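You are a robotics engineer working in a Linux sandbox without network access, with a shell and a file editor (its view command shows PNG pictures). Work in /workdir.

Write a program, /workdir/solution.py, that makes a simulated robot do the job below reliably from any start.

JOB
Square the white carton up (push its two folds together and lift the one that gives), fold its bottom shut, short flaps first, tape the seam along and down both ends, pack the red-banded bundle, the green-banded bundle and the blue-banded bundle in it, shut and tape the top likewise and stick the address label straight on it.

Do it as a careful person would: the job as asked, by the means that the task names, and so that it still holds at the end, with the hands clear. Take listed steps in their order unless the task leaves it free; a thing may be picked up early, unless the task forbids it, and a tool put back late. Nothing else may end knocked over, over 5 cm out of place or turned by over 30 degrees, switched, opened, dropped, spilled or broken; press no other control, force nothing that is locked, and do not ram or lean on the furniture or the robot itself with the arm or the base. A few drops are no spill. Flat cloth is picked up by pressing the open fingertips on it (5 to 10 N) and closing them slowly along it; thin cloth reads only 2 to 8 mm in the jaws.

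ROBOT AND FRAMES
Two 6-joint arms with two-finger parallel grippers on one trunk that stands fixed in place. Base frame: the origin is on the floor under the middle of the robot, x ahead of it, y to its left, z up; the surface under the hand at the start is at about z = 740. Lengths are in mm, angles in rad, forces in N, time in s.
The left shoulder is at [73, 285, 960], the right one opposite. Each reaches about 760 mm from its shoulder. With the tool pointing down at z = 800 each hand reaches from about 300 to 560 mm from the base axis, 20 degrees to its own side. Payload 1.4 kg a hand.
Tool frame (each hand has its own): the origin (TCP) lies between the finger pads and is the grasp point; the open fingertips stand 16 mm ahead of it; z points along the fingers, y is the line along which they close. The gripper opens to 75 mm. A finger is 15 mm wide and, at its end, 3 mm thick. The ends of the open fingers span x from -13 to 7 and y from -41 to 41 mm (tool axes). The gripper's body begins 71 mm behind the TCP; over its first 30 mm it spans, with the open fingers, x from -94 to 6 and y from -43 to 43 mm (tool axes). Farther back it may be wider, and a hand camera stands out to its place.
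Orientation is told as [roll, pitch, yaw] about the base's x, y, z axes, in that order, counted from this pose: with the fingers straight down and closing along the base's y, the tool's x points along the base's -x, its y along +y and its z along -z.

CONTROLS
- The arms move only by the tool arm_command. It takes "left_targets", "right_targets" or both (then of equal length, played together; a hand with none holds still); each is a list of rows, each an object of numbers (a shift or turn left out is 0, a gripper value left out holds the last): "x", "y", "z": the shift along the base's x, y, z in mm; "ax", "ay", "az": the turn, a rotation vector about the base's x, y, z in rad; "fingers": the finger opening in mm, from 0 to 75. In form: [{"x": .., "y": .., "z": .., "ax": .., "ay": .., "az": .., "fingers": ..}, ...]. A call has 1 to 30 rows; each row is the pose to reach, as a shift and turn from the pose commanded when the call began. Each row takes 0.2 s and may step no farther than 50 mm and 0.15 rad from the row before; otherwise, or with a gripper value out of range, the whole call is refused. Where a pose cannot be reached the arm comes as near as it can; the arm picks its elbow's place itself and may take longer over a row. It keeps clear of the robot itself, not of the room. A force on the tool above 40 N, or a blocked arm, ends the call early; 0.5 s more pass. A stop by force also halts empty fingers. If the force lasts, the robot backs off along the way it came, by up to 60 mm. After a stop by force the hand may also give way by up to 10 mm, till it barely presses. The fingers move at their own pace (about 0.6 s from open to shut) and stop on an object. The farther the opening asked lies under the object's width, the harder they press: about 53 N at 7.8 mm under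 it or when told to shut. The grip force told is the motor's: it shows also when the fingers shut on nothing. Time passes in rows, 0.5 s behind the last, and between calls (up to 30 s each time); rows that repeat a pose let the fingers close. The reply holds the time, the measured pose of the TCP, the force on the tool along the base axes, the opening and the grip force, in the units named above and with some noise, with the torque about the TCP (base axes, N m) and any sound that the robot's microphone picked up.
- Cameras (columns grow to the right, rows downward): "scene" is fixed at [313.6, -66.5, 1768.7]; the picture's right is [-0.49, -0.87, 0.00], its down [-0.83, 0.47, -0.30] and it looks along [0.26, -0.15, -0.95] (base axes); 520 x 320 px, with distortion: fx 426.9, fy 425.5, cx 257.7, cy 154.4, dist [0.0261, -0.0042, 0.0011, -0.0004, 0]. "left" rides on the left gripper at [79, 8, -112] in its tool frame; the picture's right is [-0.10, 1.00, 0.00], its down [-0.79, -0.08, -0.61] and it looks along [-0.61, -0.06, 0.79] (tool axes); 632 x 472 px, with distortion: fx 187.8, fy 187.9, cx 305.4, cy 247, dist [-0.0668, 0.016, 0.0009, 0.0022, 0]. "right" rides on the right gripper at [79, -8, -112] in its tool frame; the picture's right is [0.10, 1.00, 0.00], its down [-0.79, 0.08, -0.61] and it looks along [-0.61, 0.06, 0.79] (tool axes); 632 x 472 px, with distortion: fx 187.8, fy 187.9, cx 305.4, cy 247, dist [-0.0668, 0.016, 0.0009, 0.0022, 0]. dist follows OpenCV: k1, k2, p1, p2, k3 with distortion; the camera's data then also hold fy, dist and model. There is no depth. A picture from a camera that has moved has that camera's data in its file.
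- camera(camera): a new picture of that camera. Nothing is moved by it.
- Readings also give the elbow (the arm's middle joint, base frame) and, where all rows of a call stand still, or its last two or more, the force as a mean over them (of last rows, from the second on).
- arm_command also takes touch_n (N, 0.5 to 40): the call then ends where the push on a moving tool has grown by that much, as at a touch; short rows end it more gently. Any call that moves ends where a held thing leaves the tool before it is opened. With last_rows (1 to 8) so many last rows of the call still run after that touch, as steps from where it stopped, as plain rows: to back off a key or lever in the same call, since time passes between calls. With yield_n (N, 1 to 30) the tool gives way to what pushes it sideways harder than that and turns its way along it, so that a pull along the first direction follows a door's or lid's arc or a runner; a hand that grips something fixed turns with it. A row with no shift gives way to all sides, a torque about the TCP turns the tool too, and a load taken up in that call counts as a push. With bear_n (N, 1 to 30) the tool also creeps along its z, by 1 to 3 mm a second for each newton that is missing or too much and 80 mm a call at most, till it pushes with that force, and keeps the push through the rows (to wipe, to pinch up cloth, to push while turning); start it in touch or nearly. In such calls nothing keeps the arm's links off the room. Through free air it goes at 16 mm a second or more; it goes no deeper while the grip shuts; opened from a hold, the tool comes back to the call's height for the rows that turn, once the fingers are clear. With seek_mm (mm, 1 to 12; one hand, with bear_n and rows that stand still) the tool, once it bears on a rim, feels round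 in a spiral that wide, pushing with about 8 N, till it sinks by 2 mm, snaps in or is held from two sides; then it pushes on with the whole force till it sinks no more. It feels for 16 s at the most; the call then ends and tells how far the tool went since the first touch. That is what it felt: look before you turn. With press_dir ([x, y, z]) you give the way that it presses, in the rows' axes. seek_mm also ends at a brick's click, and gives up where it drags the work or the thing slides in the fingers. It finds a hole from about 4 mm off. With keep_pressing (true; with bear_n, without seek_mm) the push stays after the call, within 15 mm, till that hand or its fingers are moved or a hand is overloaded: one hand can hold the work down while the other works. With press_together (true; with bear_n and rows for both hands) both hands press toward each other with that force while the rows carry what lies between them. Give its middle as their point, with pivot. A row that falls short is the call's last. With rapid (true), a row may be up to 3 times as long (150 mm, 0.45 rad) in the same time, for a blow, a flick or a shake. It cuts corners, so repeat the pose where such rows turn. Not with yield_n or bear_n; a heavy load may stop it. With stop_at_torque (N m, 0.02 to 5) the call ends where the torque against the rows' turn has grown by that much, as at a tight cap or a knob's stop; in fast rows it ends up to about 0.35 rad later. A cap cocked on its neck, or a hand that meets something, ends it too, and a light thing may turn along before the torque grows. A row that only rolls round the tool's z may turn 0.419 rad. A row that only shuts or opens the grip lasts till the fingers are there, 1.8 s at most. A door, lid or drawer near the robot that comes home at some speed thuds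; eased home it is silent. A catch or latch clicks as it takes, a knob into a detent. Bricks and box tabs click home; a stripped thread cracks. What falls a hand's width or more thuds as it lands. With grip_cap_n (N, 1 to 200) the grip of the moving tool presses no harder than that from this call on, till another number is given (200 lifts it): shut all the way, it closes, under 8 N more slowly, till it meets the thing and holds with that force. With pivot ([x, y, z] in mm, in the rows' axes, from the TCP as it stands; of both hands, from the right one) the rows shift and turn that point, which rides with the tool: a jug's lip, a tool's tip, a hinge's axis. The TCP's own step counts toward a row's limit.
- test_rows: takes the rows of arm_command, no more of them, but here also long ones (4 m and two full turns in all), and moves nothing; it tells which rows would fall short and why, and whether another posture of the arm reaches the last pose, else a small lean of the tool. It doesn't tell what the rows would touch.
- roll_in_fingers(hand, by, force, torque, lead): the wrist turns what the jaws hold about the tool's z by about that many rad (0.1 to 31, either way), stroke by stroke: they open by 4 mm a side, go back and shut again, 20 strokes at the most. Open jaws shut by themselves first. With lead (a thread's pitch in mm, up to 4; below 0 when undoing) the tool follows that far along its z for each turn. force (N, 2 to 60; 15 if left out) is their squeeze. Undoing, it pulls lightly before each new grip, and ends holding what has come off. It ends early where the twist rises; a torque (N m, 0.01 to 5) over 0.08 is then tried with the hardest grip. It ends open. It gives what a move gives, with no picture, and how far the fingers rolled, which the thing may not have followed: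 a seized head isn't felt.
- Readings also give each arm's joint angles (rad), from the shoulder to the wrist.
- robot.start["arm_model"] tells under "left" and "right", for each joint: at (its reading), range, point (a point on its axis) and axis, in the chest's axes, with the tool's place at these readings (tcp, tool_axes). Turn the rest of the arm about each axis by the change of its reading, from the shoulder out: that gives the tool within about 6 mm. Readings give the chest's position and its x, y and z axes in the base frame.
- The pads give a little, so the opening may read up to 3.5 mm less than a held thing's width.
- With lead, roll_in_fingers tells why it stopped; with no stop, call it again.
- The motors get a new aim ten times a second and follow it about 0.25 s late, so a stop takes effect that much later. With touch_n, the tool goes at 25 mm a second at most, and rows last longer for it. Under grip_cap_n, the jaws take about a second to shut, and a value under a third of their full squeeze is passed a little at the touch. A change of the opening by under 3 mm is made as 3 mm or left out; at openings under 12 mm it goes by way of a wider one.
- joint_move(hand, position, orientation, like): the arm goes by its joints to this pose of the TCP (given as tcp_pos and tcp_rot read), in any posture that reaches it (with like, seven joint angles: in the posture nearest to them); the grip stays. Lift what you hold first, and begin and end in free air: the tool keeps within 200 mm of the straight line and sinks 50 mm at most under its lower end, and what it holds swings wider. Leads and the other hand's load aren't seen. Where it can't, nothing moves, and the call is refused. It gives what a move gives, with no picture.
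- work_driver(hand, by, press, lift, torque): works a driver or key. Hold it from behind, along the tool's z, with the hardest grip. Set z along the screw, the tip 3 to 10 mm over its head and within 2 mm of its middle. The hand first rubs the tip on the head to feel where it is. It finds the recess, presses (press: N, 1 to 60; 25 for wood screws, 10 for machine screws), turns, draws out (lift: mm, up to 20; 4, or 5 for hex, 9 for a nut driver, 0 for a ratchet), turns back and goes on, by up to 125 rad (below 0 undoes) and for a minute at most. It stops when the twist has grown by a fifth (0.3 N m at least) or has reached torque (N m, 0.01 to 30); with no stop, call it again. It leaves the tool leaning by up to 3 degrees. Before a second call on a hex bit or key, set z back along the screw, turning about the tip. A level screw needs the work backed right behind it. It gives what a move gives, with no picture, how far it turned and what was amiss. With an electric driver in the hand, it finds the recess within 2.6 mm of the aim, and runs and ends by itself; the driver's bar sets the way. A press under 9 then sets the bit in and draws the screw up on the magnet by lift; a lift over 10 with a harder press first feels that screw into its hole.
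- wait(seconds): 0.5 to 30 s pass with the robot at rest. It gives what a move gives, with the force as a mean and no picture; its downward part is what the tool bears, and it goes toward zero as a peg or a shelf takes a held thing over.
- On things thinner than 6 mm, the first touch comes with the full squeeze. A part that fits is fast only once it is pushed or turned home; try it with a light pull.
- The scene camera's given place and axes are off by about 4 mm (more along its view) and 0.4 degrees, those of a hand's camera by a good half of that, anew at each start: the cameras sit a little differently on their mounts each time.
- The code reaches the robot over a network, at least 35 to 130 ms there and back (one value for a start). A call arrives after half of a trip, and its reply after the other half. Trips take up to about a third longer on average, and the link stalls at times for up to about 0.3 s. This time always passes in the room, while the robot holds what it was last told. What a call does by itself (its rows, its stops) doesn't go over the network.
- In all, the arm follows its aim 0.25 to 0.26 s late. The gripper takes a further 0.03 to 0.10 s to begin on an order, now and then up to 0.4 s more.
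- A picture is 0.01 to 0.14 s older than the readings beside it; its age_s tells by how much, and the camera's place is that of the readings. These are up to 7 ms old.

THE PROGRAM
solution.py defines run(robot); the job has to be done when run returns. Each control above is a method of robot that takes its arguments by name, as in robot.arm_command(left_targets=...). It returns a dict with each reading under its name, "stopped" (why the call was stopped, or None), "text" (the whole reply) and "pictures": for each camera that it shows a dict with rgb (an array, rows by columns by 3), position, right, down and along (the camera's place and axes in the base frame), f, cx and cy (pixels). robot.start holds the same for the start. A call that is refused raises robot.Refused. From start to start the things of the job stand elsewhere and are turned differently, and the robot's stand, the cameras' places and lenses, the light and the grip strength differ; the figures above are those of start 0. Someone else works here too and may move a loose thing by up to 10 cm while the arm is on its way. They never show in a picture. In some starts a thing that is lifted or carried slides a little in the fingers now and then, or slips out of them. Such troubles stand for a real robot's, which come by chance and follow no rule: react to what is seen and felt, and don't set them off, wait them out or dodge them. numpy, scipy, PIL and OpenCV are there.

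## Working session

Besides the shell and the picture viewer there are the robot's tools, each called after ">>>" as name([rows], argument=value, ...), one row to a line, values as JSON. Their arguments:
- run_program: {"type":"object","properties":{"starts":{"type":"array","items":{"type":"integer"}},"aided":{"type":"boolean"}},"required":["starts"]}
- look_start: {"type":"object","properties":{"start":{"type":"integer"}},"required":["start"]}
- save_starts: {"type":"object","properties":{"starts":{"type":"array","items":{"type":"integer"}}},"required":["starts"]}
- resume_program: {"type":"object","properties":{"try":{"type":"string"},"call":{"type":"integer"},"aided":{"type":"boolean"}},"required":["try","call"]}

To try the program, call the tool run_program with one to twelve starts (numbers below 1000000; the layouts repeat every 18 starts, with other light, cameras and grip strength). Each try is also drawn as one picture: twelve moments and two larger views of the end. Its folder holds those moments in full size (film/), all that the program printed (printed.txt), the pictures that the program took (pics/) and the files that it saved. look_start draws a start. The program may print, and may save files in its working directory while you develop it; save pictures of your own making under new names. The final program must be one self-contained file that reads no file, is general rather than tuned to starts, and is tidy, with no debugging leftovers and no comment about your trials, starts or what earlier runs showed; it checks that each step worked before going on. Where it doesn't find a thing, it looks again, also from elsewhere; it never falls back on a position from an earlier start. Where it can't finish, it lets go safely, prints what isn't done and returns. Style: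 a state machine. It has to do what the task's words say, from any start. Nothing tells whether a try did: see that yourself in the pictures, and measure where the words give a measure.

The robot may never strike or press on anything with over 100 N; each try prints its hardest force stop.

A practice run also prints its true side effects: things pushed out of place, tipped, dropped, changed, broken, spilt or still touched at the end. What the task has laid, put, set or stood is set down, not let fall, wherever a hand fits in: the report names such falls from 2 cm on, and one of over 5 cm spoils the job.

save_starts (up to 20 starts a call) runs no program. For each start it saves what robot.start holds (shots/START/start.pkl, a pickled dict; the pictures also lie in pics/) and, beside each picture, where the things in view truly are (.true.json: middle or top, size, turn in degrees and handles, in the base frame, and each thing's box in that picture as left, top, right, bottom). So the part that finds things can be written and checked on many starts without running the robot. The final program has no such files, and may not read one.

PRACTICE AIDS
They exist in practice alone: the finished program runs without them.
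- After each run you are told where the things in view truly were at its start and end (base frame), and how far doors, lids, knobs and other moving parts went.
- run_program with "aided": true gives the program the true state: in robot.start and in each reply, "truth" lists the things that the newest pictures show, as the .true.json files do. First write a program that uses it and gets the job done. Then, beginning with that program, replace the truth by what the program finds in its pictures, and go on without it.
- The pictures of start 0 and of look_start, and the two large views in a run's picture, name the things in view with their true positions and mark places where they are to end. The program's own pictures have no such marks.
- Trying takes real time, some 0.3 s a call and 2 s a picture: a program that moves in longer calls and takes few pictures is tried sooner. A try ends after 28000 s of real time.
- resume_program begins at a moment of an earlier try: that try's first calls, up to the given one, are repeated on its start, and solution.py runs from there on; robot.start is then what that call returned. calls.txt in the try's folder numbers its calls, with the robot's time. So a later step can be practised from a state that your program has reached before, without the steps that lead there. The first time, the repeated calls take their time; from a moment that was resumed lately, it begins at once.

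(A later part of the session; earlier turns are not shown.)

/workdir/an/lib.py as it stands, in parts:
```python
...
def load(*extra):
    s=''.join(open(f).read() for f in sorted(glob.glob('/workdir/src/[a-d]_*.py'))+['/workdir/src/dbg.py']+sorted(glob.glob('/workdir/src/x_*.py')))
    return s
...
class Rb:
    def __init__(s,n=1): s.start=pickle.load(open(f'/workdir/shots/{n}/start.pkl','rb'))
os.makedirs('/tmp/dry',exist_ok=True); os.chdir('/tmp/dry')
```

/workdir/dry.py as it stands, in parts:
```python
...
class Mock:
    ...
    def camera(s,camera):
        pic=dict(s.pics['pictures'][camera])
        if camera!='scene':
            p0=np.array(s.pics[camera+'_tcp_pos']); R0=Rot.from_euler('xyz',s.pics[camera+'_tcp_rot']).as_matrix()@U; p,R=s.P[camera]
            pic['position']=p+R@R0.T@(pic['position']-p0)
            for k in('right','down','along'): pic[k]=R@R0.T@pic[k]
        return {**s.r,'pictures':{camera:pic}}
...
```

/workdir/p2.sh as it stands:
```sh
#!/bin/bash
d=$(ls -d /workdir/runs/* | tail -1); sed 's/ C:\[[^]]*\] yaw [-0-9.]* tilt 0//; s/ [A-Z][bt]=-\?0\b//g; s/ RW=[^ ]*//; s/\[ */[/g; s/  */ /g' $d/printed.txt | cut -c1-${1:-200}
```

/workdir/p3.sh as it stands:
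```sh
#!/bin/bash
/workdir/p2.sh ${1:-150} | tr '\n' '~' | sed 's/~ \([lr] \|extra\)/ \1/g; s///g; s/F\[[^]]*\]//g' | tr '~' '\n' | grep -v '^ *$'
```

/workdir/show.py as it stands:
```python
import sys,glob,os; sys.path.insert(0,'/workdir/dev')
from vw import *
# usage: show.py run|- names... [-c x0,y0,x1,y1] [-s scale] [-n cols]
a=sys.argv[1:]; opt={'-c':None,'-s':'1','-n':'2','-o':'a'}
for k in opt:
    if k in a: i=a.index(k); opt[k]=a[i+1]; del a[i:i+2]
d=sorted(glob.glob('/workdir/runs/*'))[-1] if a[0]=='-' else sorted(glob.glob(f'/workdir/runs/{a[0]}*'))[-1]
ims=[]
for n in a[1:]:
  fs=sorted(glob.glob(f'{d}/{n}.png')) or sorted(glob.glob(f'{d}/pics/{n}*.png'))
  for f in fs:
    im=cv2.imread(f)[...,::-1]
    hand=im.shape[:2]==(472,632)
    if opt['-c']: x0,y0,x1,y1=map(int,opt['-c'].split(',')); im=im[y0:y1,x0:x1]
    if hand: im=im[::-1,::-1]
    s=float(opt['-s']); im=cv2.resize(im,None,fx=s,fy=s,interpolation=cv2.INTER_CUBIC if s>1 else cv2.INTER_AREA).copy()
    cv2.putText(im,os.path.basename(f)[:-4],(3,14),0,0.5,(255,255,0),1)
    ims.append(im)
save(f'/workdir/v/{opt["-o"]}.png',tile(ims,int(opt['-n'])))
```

>>> run_program(starts=[1], aided=true)

```text
start 1: the program ran to its end; ended at 24 s after 27 calls; force stops 0; side effects: order label feed is still touched; order label is still touched; picture: runs/077_start1/film.png
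truly, at the start (base frame, mm): red-banded bundle middle [689.0, 39.0, 757.0], turned 144.0 degrees; white carton inside top [359.0, -190.0, 818.0], turned -107.0 degrees; green-banded bundle middle [497.0, -15.0, 757.0], turned 33.0 degrees; blue-banded bundle middle [592.0, -75.0, 757.0], turned -135.0 degrees; address label middle [763.0, -82.0, 815.0], turned -155.0 degrees; white carton left bottom flap middle [331.0, -145.0, 748.0], turned to 0.0 degrees (shut 90.0, open 0.0); white carton front bottom flap middle [317.0, -177.0, 742.0], turned to 0.0 degrees (shut 90.0, open 0.0); white carton left wall middle [412.0, -169.0, 748.0], turned to 2.0 degrees (shut 90.0, open 0.0); white carton back bottom flap middle [274.0, -321.0, 751.0], turned to 0.0 degrees (shut 90.0, open 0.0); white carton back wall middle [359.0, -346.0, 751.0], turned to 178.0 degrees (shut 90.0, open 0.0); white carton left top flap middle [494.0, -193.0, 748.0], turned to 0.0 degrees (shut 90.0, open 0.0); white carton front top flap middle [487.0, -228.0, 742.0], turned to 0.0 degrees (shut 90.0, open 0.0); white carton back top flap middle [444.0, -372.0, 751.0], turned to 0.0 degrees (shut 90.0, open 0.0); red tape gun middle [199.0, -571.0, 769.0], turned -15.0 degrees; carton leaflet middle [647.0, -493.0, 873.0], turned -129.0 degrees
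truly, at the end (base frame, mm): white carton middle [402.0, -203.0, 742.0], turned -107.0 degrees; red-banded bundle middle [689.0, 39.0, 757.0], turned 144.0 degrees; white carton inside top [359.0, -190.0, 818.0], turned -107.0 degrees; green-banded bundle middle [497.0, -15.0, 757.0], turned 33.0 degrees; blue-banded bundle middle [592.0, -75.0, 757.0], turned -135.0 degrees; address label middle [735.0, -60.0, 818.0], turned -160.0 degrees; label feeder middle [744.0, -85.0, 777.0], turned -160.0 degrees; white carton left top flap middle [494.0, -193.0, 748.0], turned to 0.0 degrees (shut 90.0, open 0.0); white carton front top flap middle [487.0, -228.0, 742.0], turned to 0.0 degrees (shut 90.0, open 0.0); white carton left wall middle [412.0, -169.0, 748.0], turned to 2.0 degrees (shut 90.0, open 0.0); white carton left bottom flap middle [331.0, -145.0, 748.0], turned to 0.0 degrees (shut 90.0, open 0.0); white carton front bottom flap middle [317.0, -177.0, 742.0], turned to 0.0 degrees (shut 90.0, open 0.0); white carton back top flap middle [444.0, -372.0, 751.0], turned to 0.0 degrees (shut 90.0, open 0.0)
truly, parts that move: white carton left bottom flap turns from 90 (shut) to 0 (open) degrees: 0 at the start, 0 to 0 on the way, 0 at the end; white carton front bottom flap turns from 90 (shut) to 0 (open) degrees: 0 at the start, 0 to 0 on the way, 0 at the end; white carton left wall turns from 90 (shut) to 0 (open) degrees: 2 at the start, 2 to 2 on the way, 2 at the end; white carton back bottom flap turns from 90 (shut) to 0 (open) degrees: 0 at the start, 0 to 0 on the way, 0 at the end; white carton back wall turns from 90 (shut) to 0 (open) degrees: 178 at the start, 178 to 178 on the way, 178 at the end; white carton left top flap turns from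 90 (shut) to 0 (open) degrees: 0 at the start, 0 to 0 on the way, 0 at the end; white carton front top flap turns from 90 (shut) to 0 (open) degrees: 0 at the start, 0 to 0 on the way, 0 at the end; white carton back top flap turns from 90 (shut) to 0 (open) degrees: 0 at the start, 0 to 0 on the way, 0 at the end
```

```bash
cd /workdir; ./p3.sh | cut -c1-200 | sed "s/'name': 'address label', //"; python3 show.py - a0 a1 a3 b1 b3 b5
```

```text
best right 0 of 24 rate 1.00
[27.75 -50.07 3. ] [[-0.64 -0.77 -0. ]
 [-0.29 0.24 0.93]
 [-0.71 0.6 -0.37]]
3 {'centre': [763.0, -82.0, 815.0], 'size': [76.0, 114.0, 0.0], 'yaw': -155.0, 'tilt': 0, 'foot_top_z': [814.0, 816.0]}
3 {'name': 'label feeder', 'centre': [774.0, -106.0, 777.0], 'size': [120.0, 118.0, 75.0], 'yaw': -155.0, 'tilt': 0, 'foot_top_z': [740.0, 815.0]} r [53. -70. 13.] off[1. -0. -3.]  r [15. -41. -4.] of
6.5
15 {'centre': [763.0, -82.0, 818.0], 'size': [76.0, 114.0, 0.0], 'yaw': -155.0, 'tilt': 0, 'foot_top_z': [815.0, 821.0]}
15 {'name': 'label feeder', 'centre': [774.0, -106.0, 777.0], 'size': [120.0, 118.0, 75.0], 'yaw': -155.0, 'tilt': 0, 'foot_top_z': [740.0, 815.0]} r [17. -46. -7.] off[1. 20. -8.] 
17 {'centre': [762.0, -82.0, 818.0], 'size': [76.0, 114.0, 0.0], 'yaw': -155.0, 'tilt': 0, 'foot_top_z': [815.0, 821.0]}
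17 {'name': 'label feeder', 'centre': [773.0, -106.0, 777.0], 'size': [120.0, 118.0, 75.0], 'yaw': -155.0, 'tilt': 0, 'foot_top_z': [740.0, 815.0]} r [21. -49. -7.] off[4. 42. -12.] 
19 {'centre': [758.0, -81.0, 818.0], 'size': [76.0, 114.0, 0.0], 'yaw': -155.0, 'tilt': 0, 'foot_top_z': [815.0, 821.0]}
19 {'name': 'label feeder', 'centre': [769.0, -104.0, 777.0], 'size': [120.0, 118.0, 75.0], 'yaw': -155.0, 'tilt': 0, 'foot_top_z': [740.0, 815.0]} r [25. -57. -6.] off[8. 59. -15.] 
21 {'centre': [751.0, -76.0, 818.0], 'size': [76.0, 114.0, 0.0], 'yaw': -156.0, 'tilt': 0, 'foot_top_z': [815.0, 821.0]}
21 {'name': 'label feeder', 'centre': [761.0, -100.0, 777.0], 'size': [120.0, 118.0, 75.0], 'yaw': -156.0, 'tilt': 0, 'foot_top_z': [740.0, 815.0]} r [28. -66. -7.] off[12. 74. -20.] 
23 {'centre': [743.0, -69.0, 818.0], 'size': [76.0, 114.0, 0.0], 'yaw': -158.0, 'tilt': 0, 'foot_top_z': [815.0, 820.0]}
23 {'name': 'label feeder', 'centre': [753.0, -93.0, 777.0], 'size': [120.0, 118.0, 75.0], 'yaw': -158.0, 'tilt': 0, 'foot_top_z': [740.0, 815.0]} r [31. -78. -7.] off[14. 88. -24.] 
25 {'centre': [735.0, -60.0, 818.0], 'size': [76.0, 114.0, 0.0], 'yaw': -160.0, 'tilt': 0, 'foot_top_z': [815.0, 820.0]}
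25 {'name': 'label feeder', 'centre': [744.0, -85.0, 777.0], 'size': [120.0, 118.0, 75.0], 'yaw': -160.0, 'tilt': 0, 'foot_top_z': [740.0, 815.0]}
```

View /workdir/v/a.png

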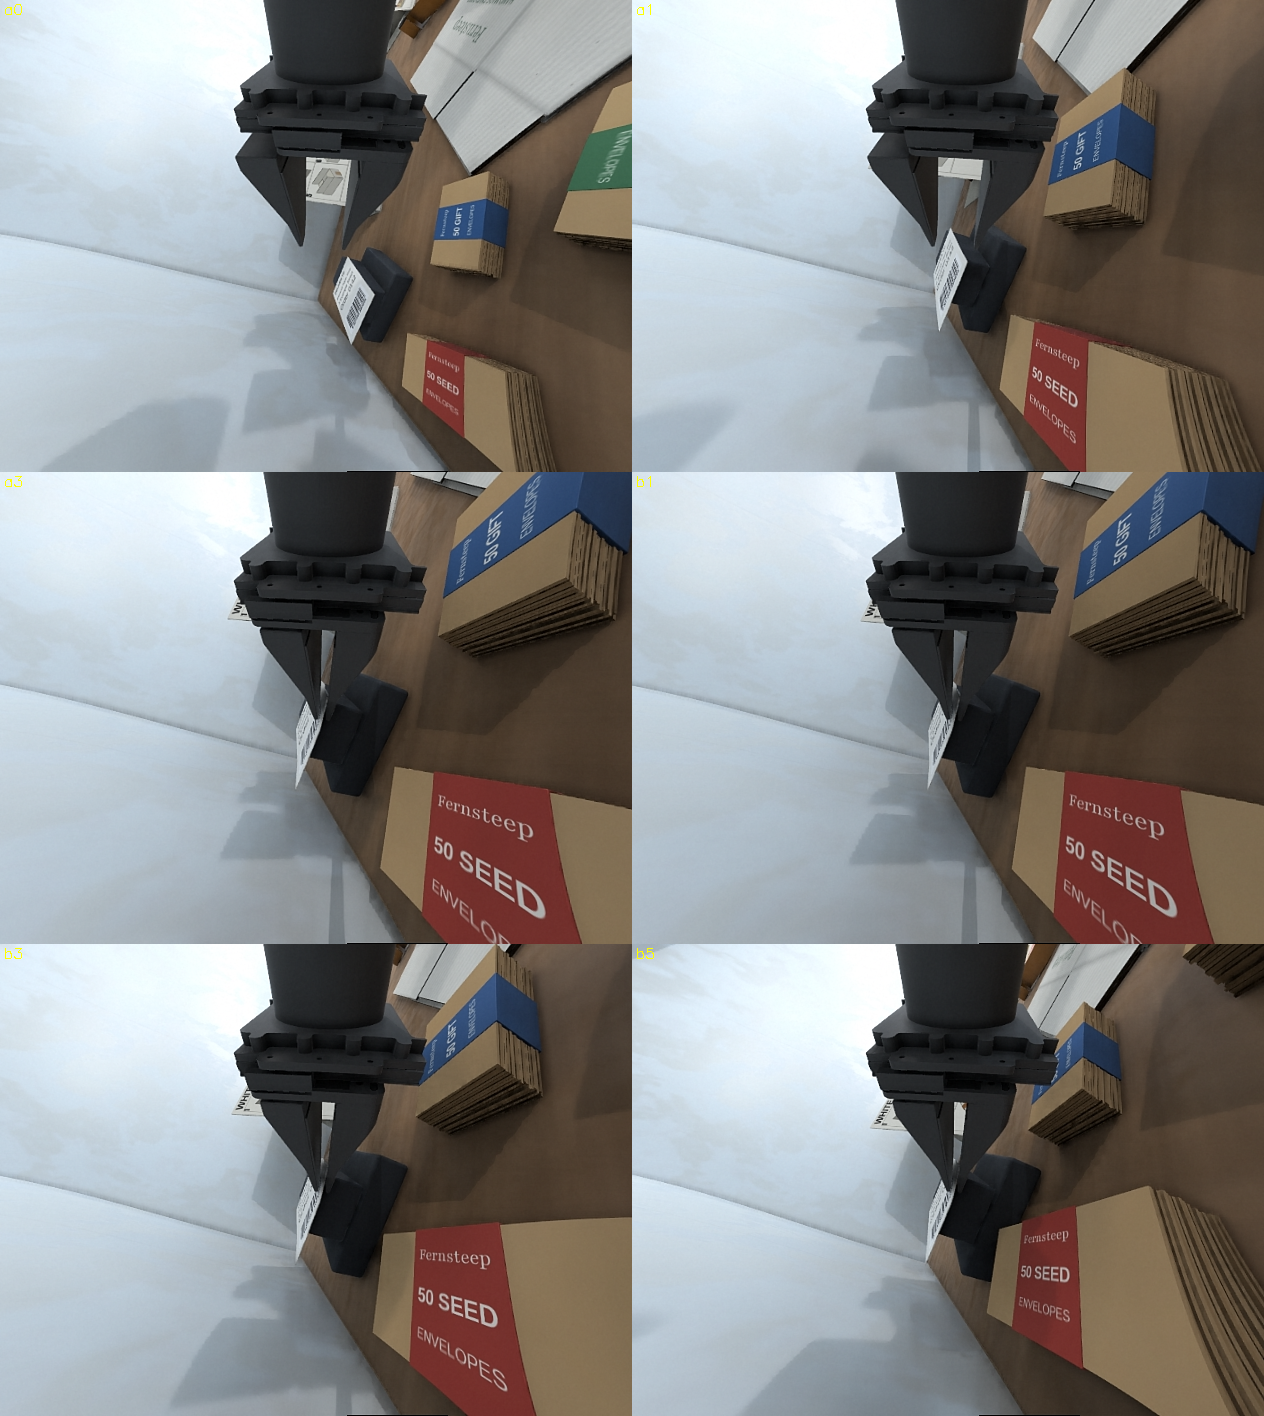

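```bash
cd /workdir; cat > crop.py <<'E'
import cv2,glob,sys,numpy as np
ims=[]
for a in sys.argv[1:]:
    r,n,x,y,w=a.split(','); x,y,w=int(x),int(y),int(w); d=sorted(glob.glob(f'/workdir/runs/{"" if r=="-" else r}*'))[-1]
    im=cv2.imread(f'{d}/{n}.png'); im=cv2.copyMakeBorder(im,200,200,200,200,0)[200+y-w*3//8:200+y+w*3//8,200+x-w//2:200+x+w//2]; im=(255*(im/255.)**0.7).astype(np.uint8); ims.append(cv2.resize(im,(480,360),interpolation=cv2.INTER_CUBIC))
while len(ims)%2: ims.append(ims[0]*0)
cv2.imwrite('/workdir/v/a.png',np.vstack([np.hstack(ims[i:i+2]) for i in range(0,len(ims),2)]))
E
python3 crop.py 074,overgreen,555,380,170 075,pregreen,560,285,170 077,a1,340,280,150 074,outblue,85,345,200
```

```text
(no output)
```

View /workdir/v/a.png

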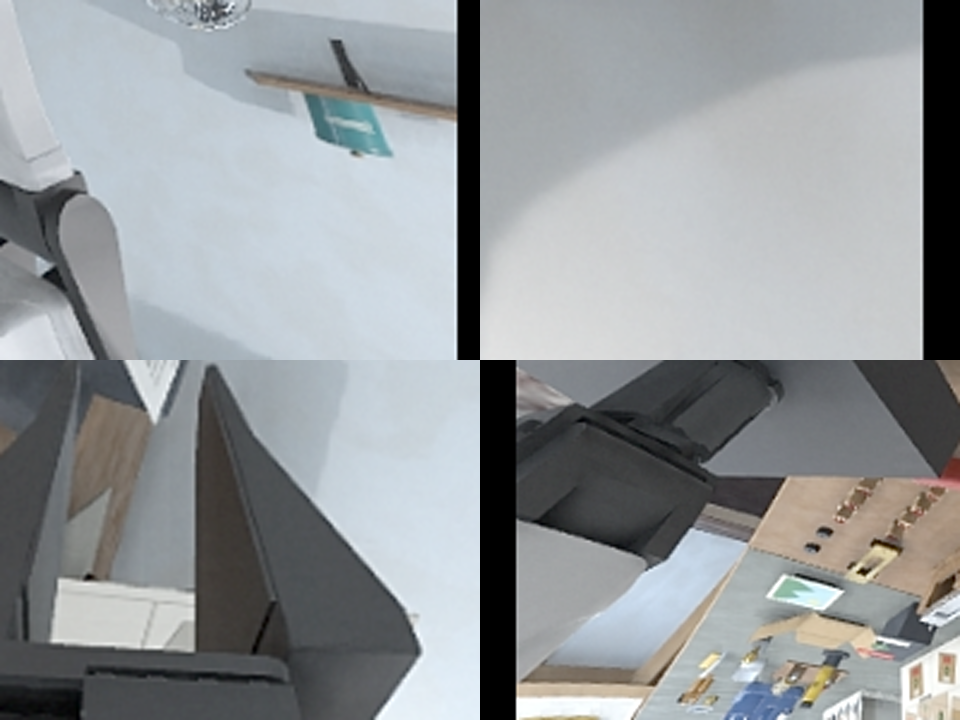

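```bash
cd /workdir; sed -i "s/im=cv2.imread(f'{d}\/{n}.png');/im=cv2.imread(f'{d}\/{n}.png'); im=im[::-1,::-1] if im.shape[0]>400 else im;/" crop.py; python3 crop.py 074,overgreen,555,380,170 075,pregreen,560,285,170 077,a1,340,280,150 074,outblue,85,345,200
```

```text
(no output)
```

View /workdir/v/a.png

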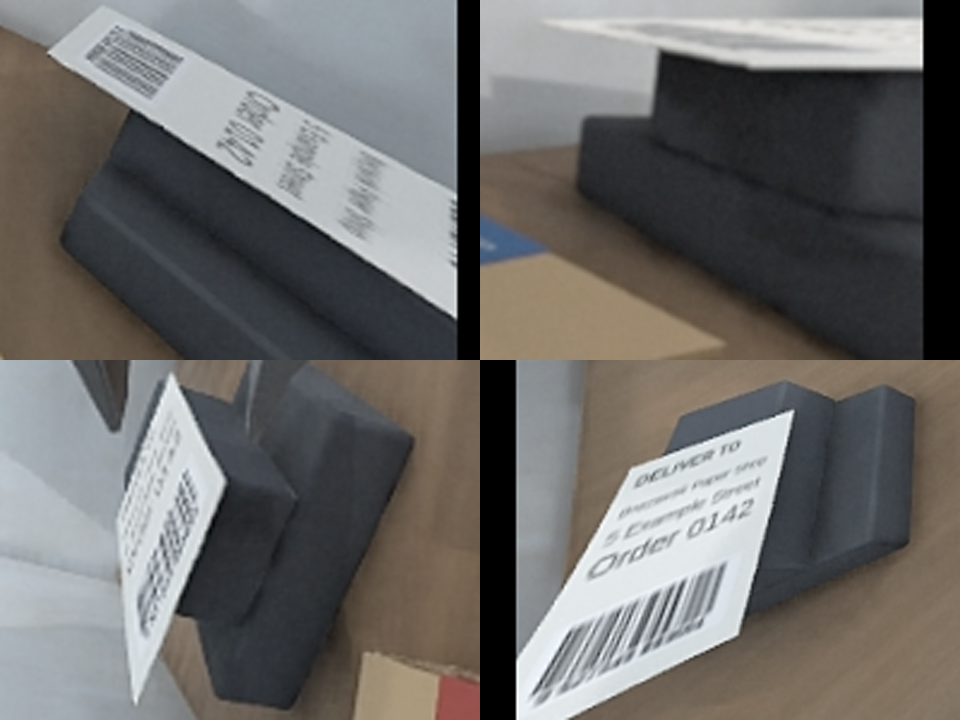

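```bash
cd /workdir; python3 - <<'E'
import cv2,numpy as np,pickle
ims=[]
for n in range(18):
    s=pickle.load(open(f'shots/{n}/start.pkl','rb')); im=np.ascontiguousarray(s['pictures']['scene']['rgb'][...,::-1]); p=s['pictures']['scene']
    print(n,im.shape[:2],np.round(p['position']),round(p['f']),end='; ')
    im=cv2.resize(im,(390,240),interpolation=cv2.INTER_AREA); cv2.putText(im,str(n),(3,14),0,0.5,(0,255,255),1); ims.append(im)
ims+= [ims[0]*0]*2
cv2.imwrite('v/a.png',np.vstack([np.hstack(ims[i:i+4]) for i in range(0,20,4)]))
E
```

```text
0 (320, 520) [ 314.  -66. 1769.] 427; 1 (320, 520) [ 412.   53. 1747.] 318; 2 (320, 520) [-191. -633. 1427.] 391; 3 (320, 520) [-246. -432. 1577.] 379; 4 (320, 520) [-159. -677. 1466.] 335; 5 (320, 520) [  78.   75. 1794.] 360; 6 (320, 520) [-1048.  -273.  1801.] 442; 7 (320, 520) [-616.  -69. 1535.] 442; 8 (320, 520) [-612. -462. 2196.] 442; 9 (320, 520) [ 331.   69. 1782.] 332; 10 (320, 520) [-639. -518. 2097.] 442; 11 (320, 520) [ 250.   70. 1770.] 320; 12 (320, 520) [ 511.   27. 1761.] 317; 13 (320, 520) [-277. -488. 1362.] 409; 14 (320, 520) [-418. -400. 1851.] 442; 15 (320, 520) [-456. -471. 1830.] 442; 16 (320, 520) [-487. -717. 1648.] 442; 17 (320, 520) [-219. -482. 1418.] 330; 
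```

View /workdir/v/a.png

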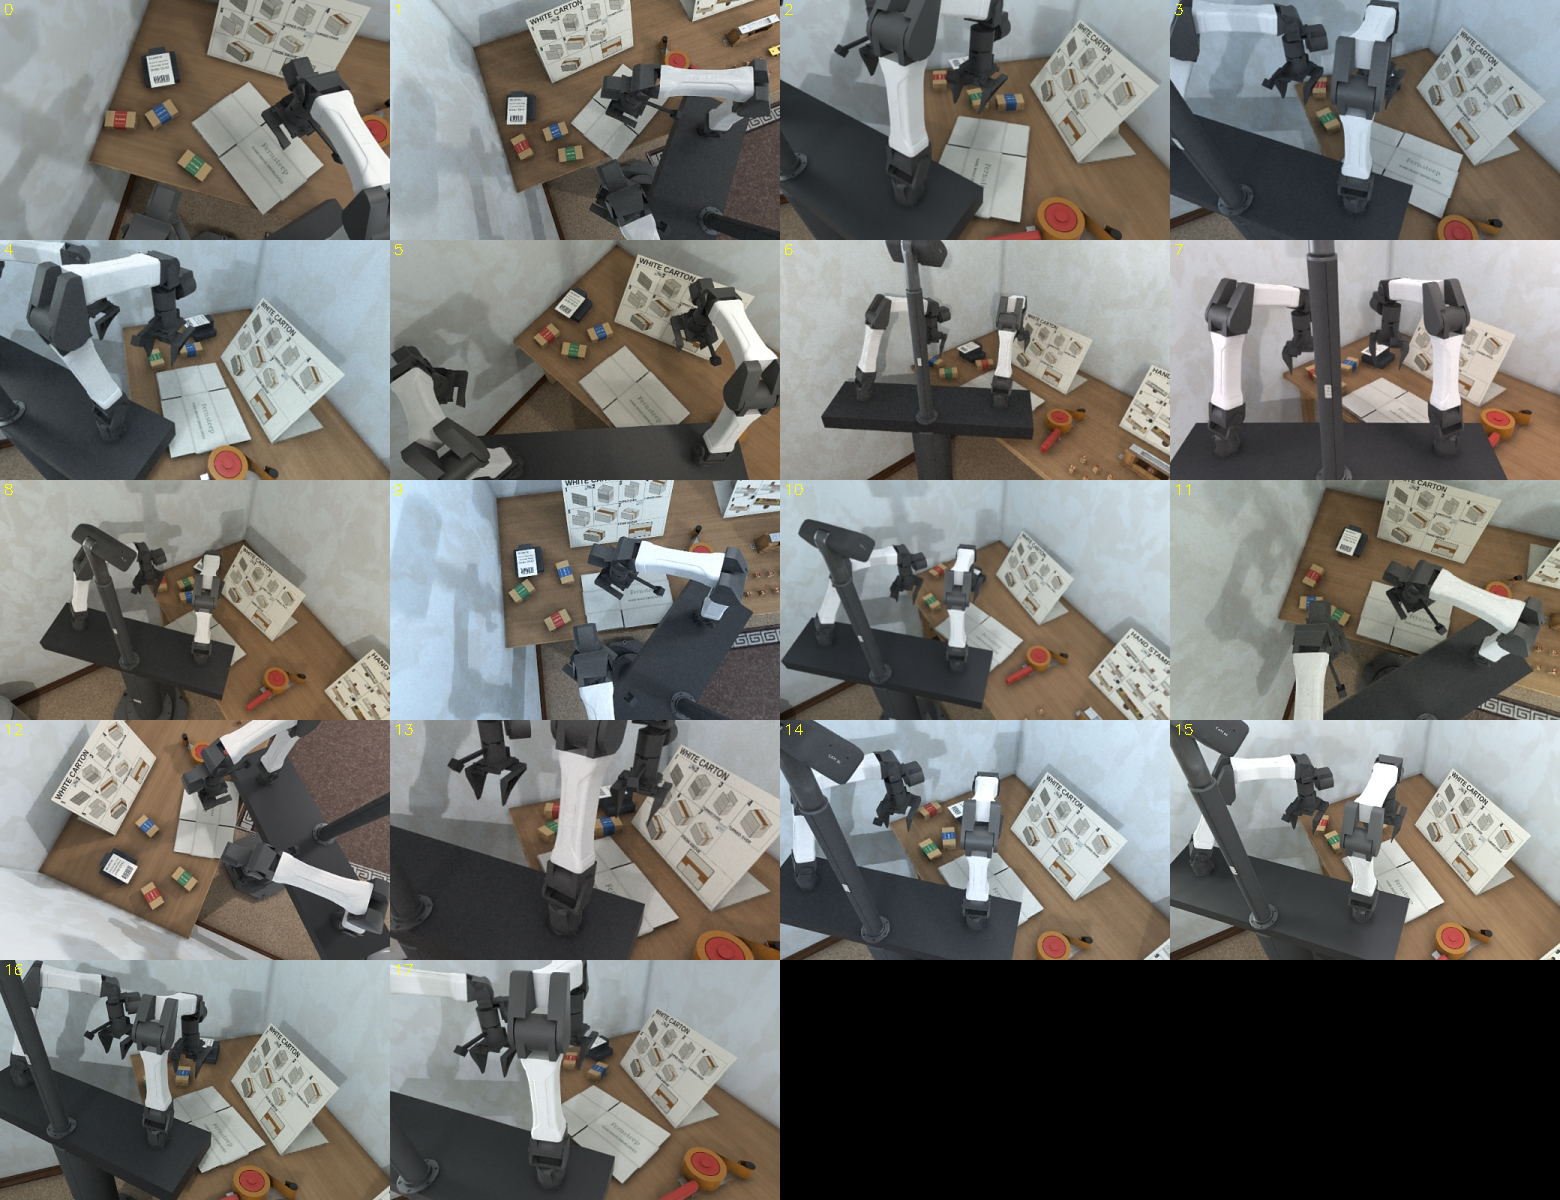

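```bash
cd /workdir; ls runs/*/*.pkl | grep -v 'log.pkl\|state.pkl' | cut -d/ -f2 | uniq -c | awk '{printf "%s:%s ", substr($2,1,3), $1}'; echo; cat src/e7.py src/e9.py | cut -c1-260
```

```text
003:14 004:12 005:18 007:16 009:6 010:2 011:23 011:23 011:23 011:23 012:20 013:5 015:10 017:14 018:14 019:4 020:3 021:9 022:7 023:7 024:7 027:4 028:4 029:4 030:3 031:2 032:4 033:2 034:1 036:1 037:1 039:1 046:10 047:8 048:4 052:1 053:2 054:3 055:2 056:4 057:4 058:4 059:4 060:6 061:9 062:9 065:1 066:6 067:2 068:1 069:2 071:10 072:2 073:6 074:8 075:1 076:1 077:10 


def look_poses(b, arm, C, n):
    G = Rotation.random(20000, random_state=2).as_matrix(); G = G[G[:, 2, 2] < -0.2]
    p = C.p + b.random.uniform([-200, -200, 90], [200, 300, 300], (len(G), 3))
    q, room = arm.reach(Pose(p, G))
    d = unit(((C.p - p)[:, None] @ G)[:, 0] - [79, 0, -112])
    ok = (room > 0.1) & (d @ unit([-0.05, 0, 1]) > 0.92) & (norm(C.p - p) < 330)
    q = q[ok]; q = q[b.clearance(arm, q) > 45]
    chosen = [q[0]]
    while len(chosen) < n:
        chosen.append(q[np.min([norm((q - c) * [1.5, 1.5, 1.5, 1, 1, 0.6]) for c in chosen], 0).argmax()])
    out = [arm.q]
    while chosen:
        out.append(chosen.pop(int(np.argmin([np.abs(c - out[-1]).max() for c in chosen]))))
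    print(len(q), 'candidates')
    return [arm.tool(c) for c in out[1:]]
def park(b, arm):
    b.travel(arm, arm.tool([-0.5 if arm is b.left else 0.5, -0.1, 1.5, 1.2, 1.57, 0]))
def run(robot):
    b = Body(robot); C = true_flat(); true_things(b); S = []
    c = np.array(TRUTH['carton leaflet']['centre']); print(TRUTH.keys())
    for arm in (b.right, b.left):
        park(b, b.other(arm))
        for k, P in enumerate(look_poses(b, arm, C, 10)):
            b.travel(arm, P); s = snap(b, arm, f'{arm.name}{k}'); true_things(b)
            m = sight_line(s, flat_outline(), C)
            print(k, None if m is None else len(m[0]), end='; ')
            if m: S.append((s, m))
    C2, res = calibrate(S, C)
    np.set_printoptions(precision=2)
    print(res, C2.p - C.p, (yaw_of(C2) - yaw_of(C)) / DEG)
    for a in b.arms: print(a.name, a.errors.round(2).tolist())
    print(C2.p, yaw_of(C2), b.calls)
def run(robot):
    b = Body(robot); T = start1(b); L, R = b.left, b.right
    b.travel(L, L.tool([0.5, 0.2, 1.6, 0.9, 1.57, 0])); snap(b, L)
    C = true_flat(); true_things(b)
    b.things['carton'] = block(C, (-185, -127, 0), (185, 127, 12))
    t = math.tan(30 * DEG); x, y = C.R[:, 0], C.R[:, 1]
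    cands = []
    for sg in (1, -1):
        P = tip_pose(C, (-60, -123.5, 6.3), (0, 1, -t), y=sg * Z); cands.append(P + P.R[:, 1] * sg * 37.5)
    print([L.reach(c)[1] for c in cands]); sg = 1 if L.reach(cands[0])[1] > L.reach(cands[1])[1] else -1; PL = cands[(1 - sg) // 2]
    low = np.array([0, -sg * 37.5, 16])
    b.travel(L, PL + -25 * y + 50 * Z, 75); b.settle(L); C2 = look_flat(b, L, C); snap(b, L, 'l0')
    b.move(L, PL + -12 * y); b.settle(L, 0.5); st(b, L, C, point=low); snap(b, L, 'l1')
    b.move(L, PL + 7 * y, speed=15); st(b, L, C, point=low); snap(b, L, 'l2')
    b.move(L, PL + 7 * y + -Z, push=-10 * Z + 1.0 * y, point=low, speed=20); st(b, L, C, point=low); snap(b, L, 'l3')
    C = true_flat(); x = C.R[:, 0]
    t = math.tan(30 * DEG)
    PR = best(b, R, [tip_pose(C, (188, -30, 2.5), (-t, l, -1), y=sg * X) for sg in (1, -1) for l in (0, -.15, -.3)], opening=0, ignore=('carton',))
    b.travel(R, PR + 10 * x + 50 * Z, 0); b.move(R, PR + 6 * x); b.settle(R)
    b.move(R, PR, push=-4 * x, speed=20); st(b, R, C)
    for th in (4, 8, 15, 25, 40, 60, 75, 90):
        a = th * DEG; d = x * math.cos(a) + Z * math.sin(a); n = Z * math.cos(a) - x * math.sin(a)
        b.move(R, PR + 153 * (d - x) + -min(th, 40) / 4 * Z, push=-4 * d * max(0, 1 - th / 60) + 1.5 * n, speed=40); st(b, R, C, th)
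        if th in (15, 60, 90): snap(b, L, f'l{th}'); snap(b, R, f'r{th}')
    for k in range(3):
        b.shift(R, 25 * x, speed=40); st(b, R, C, 'back')
    b.note(robot.wait(seconds=10)); st(b, R, C, 'wait'); print(' ' * 2500)
```

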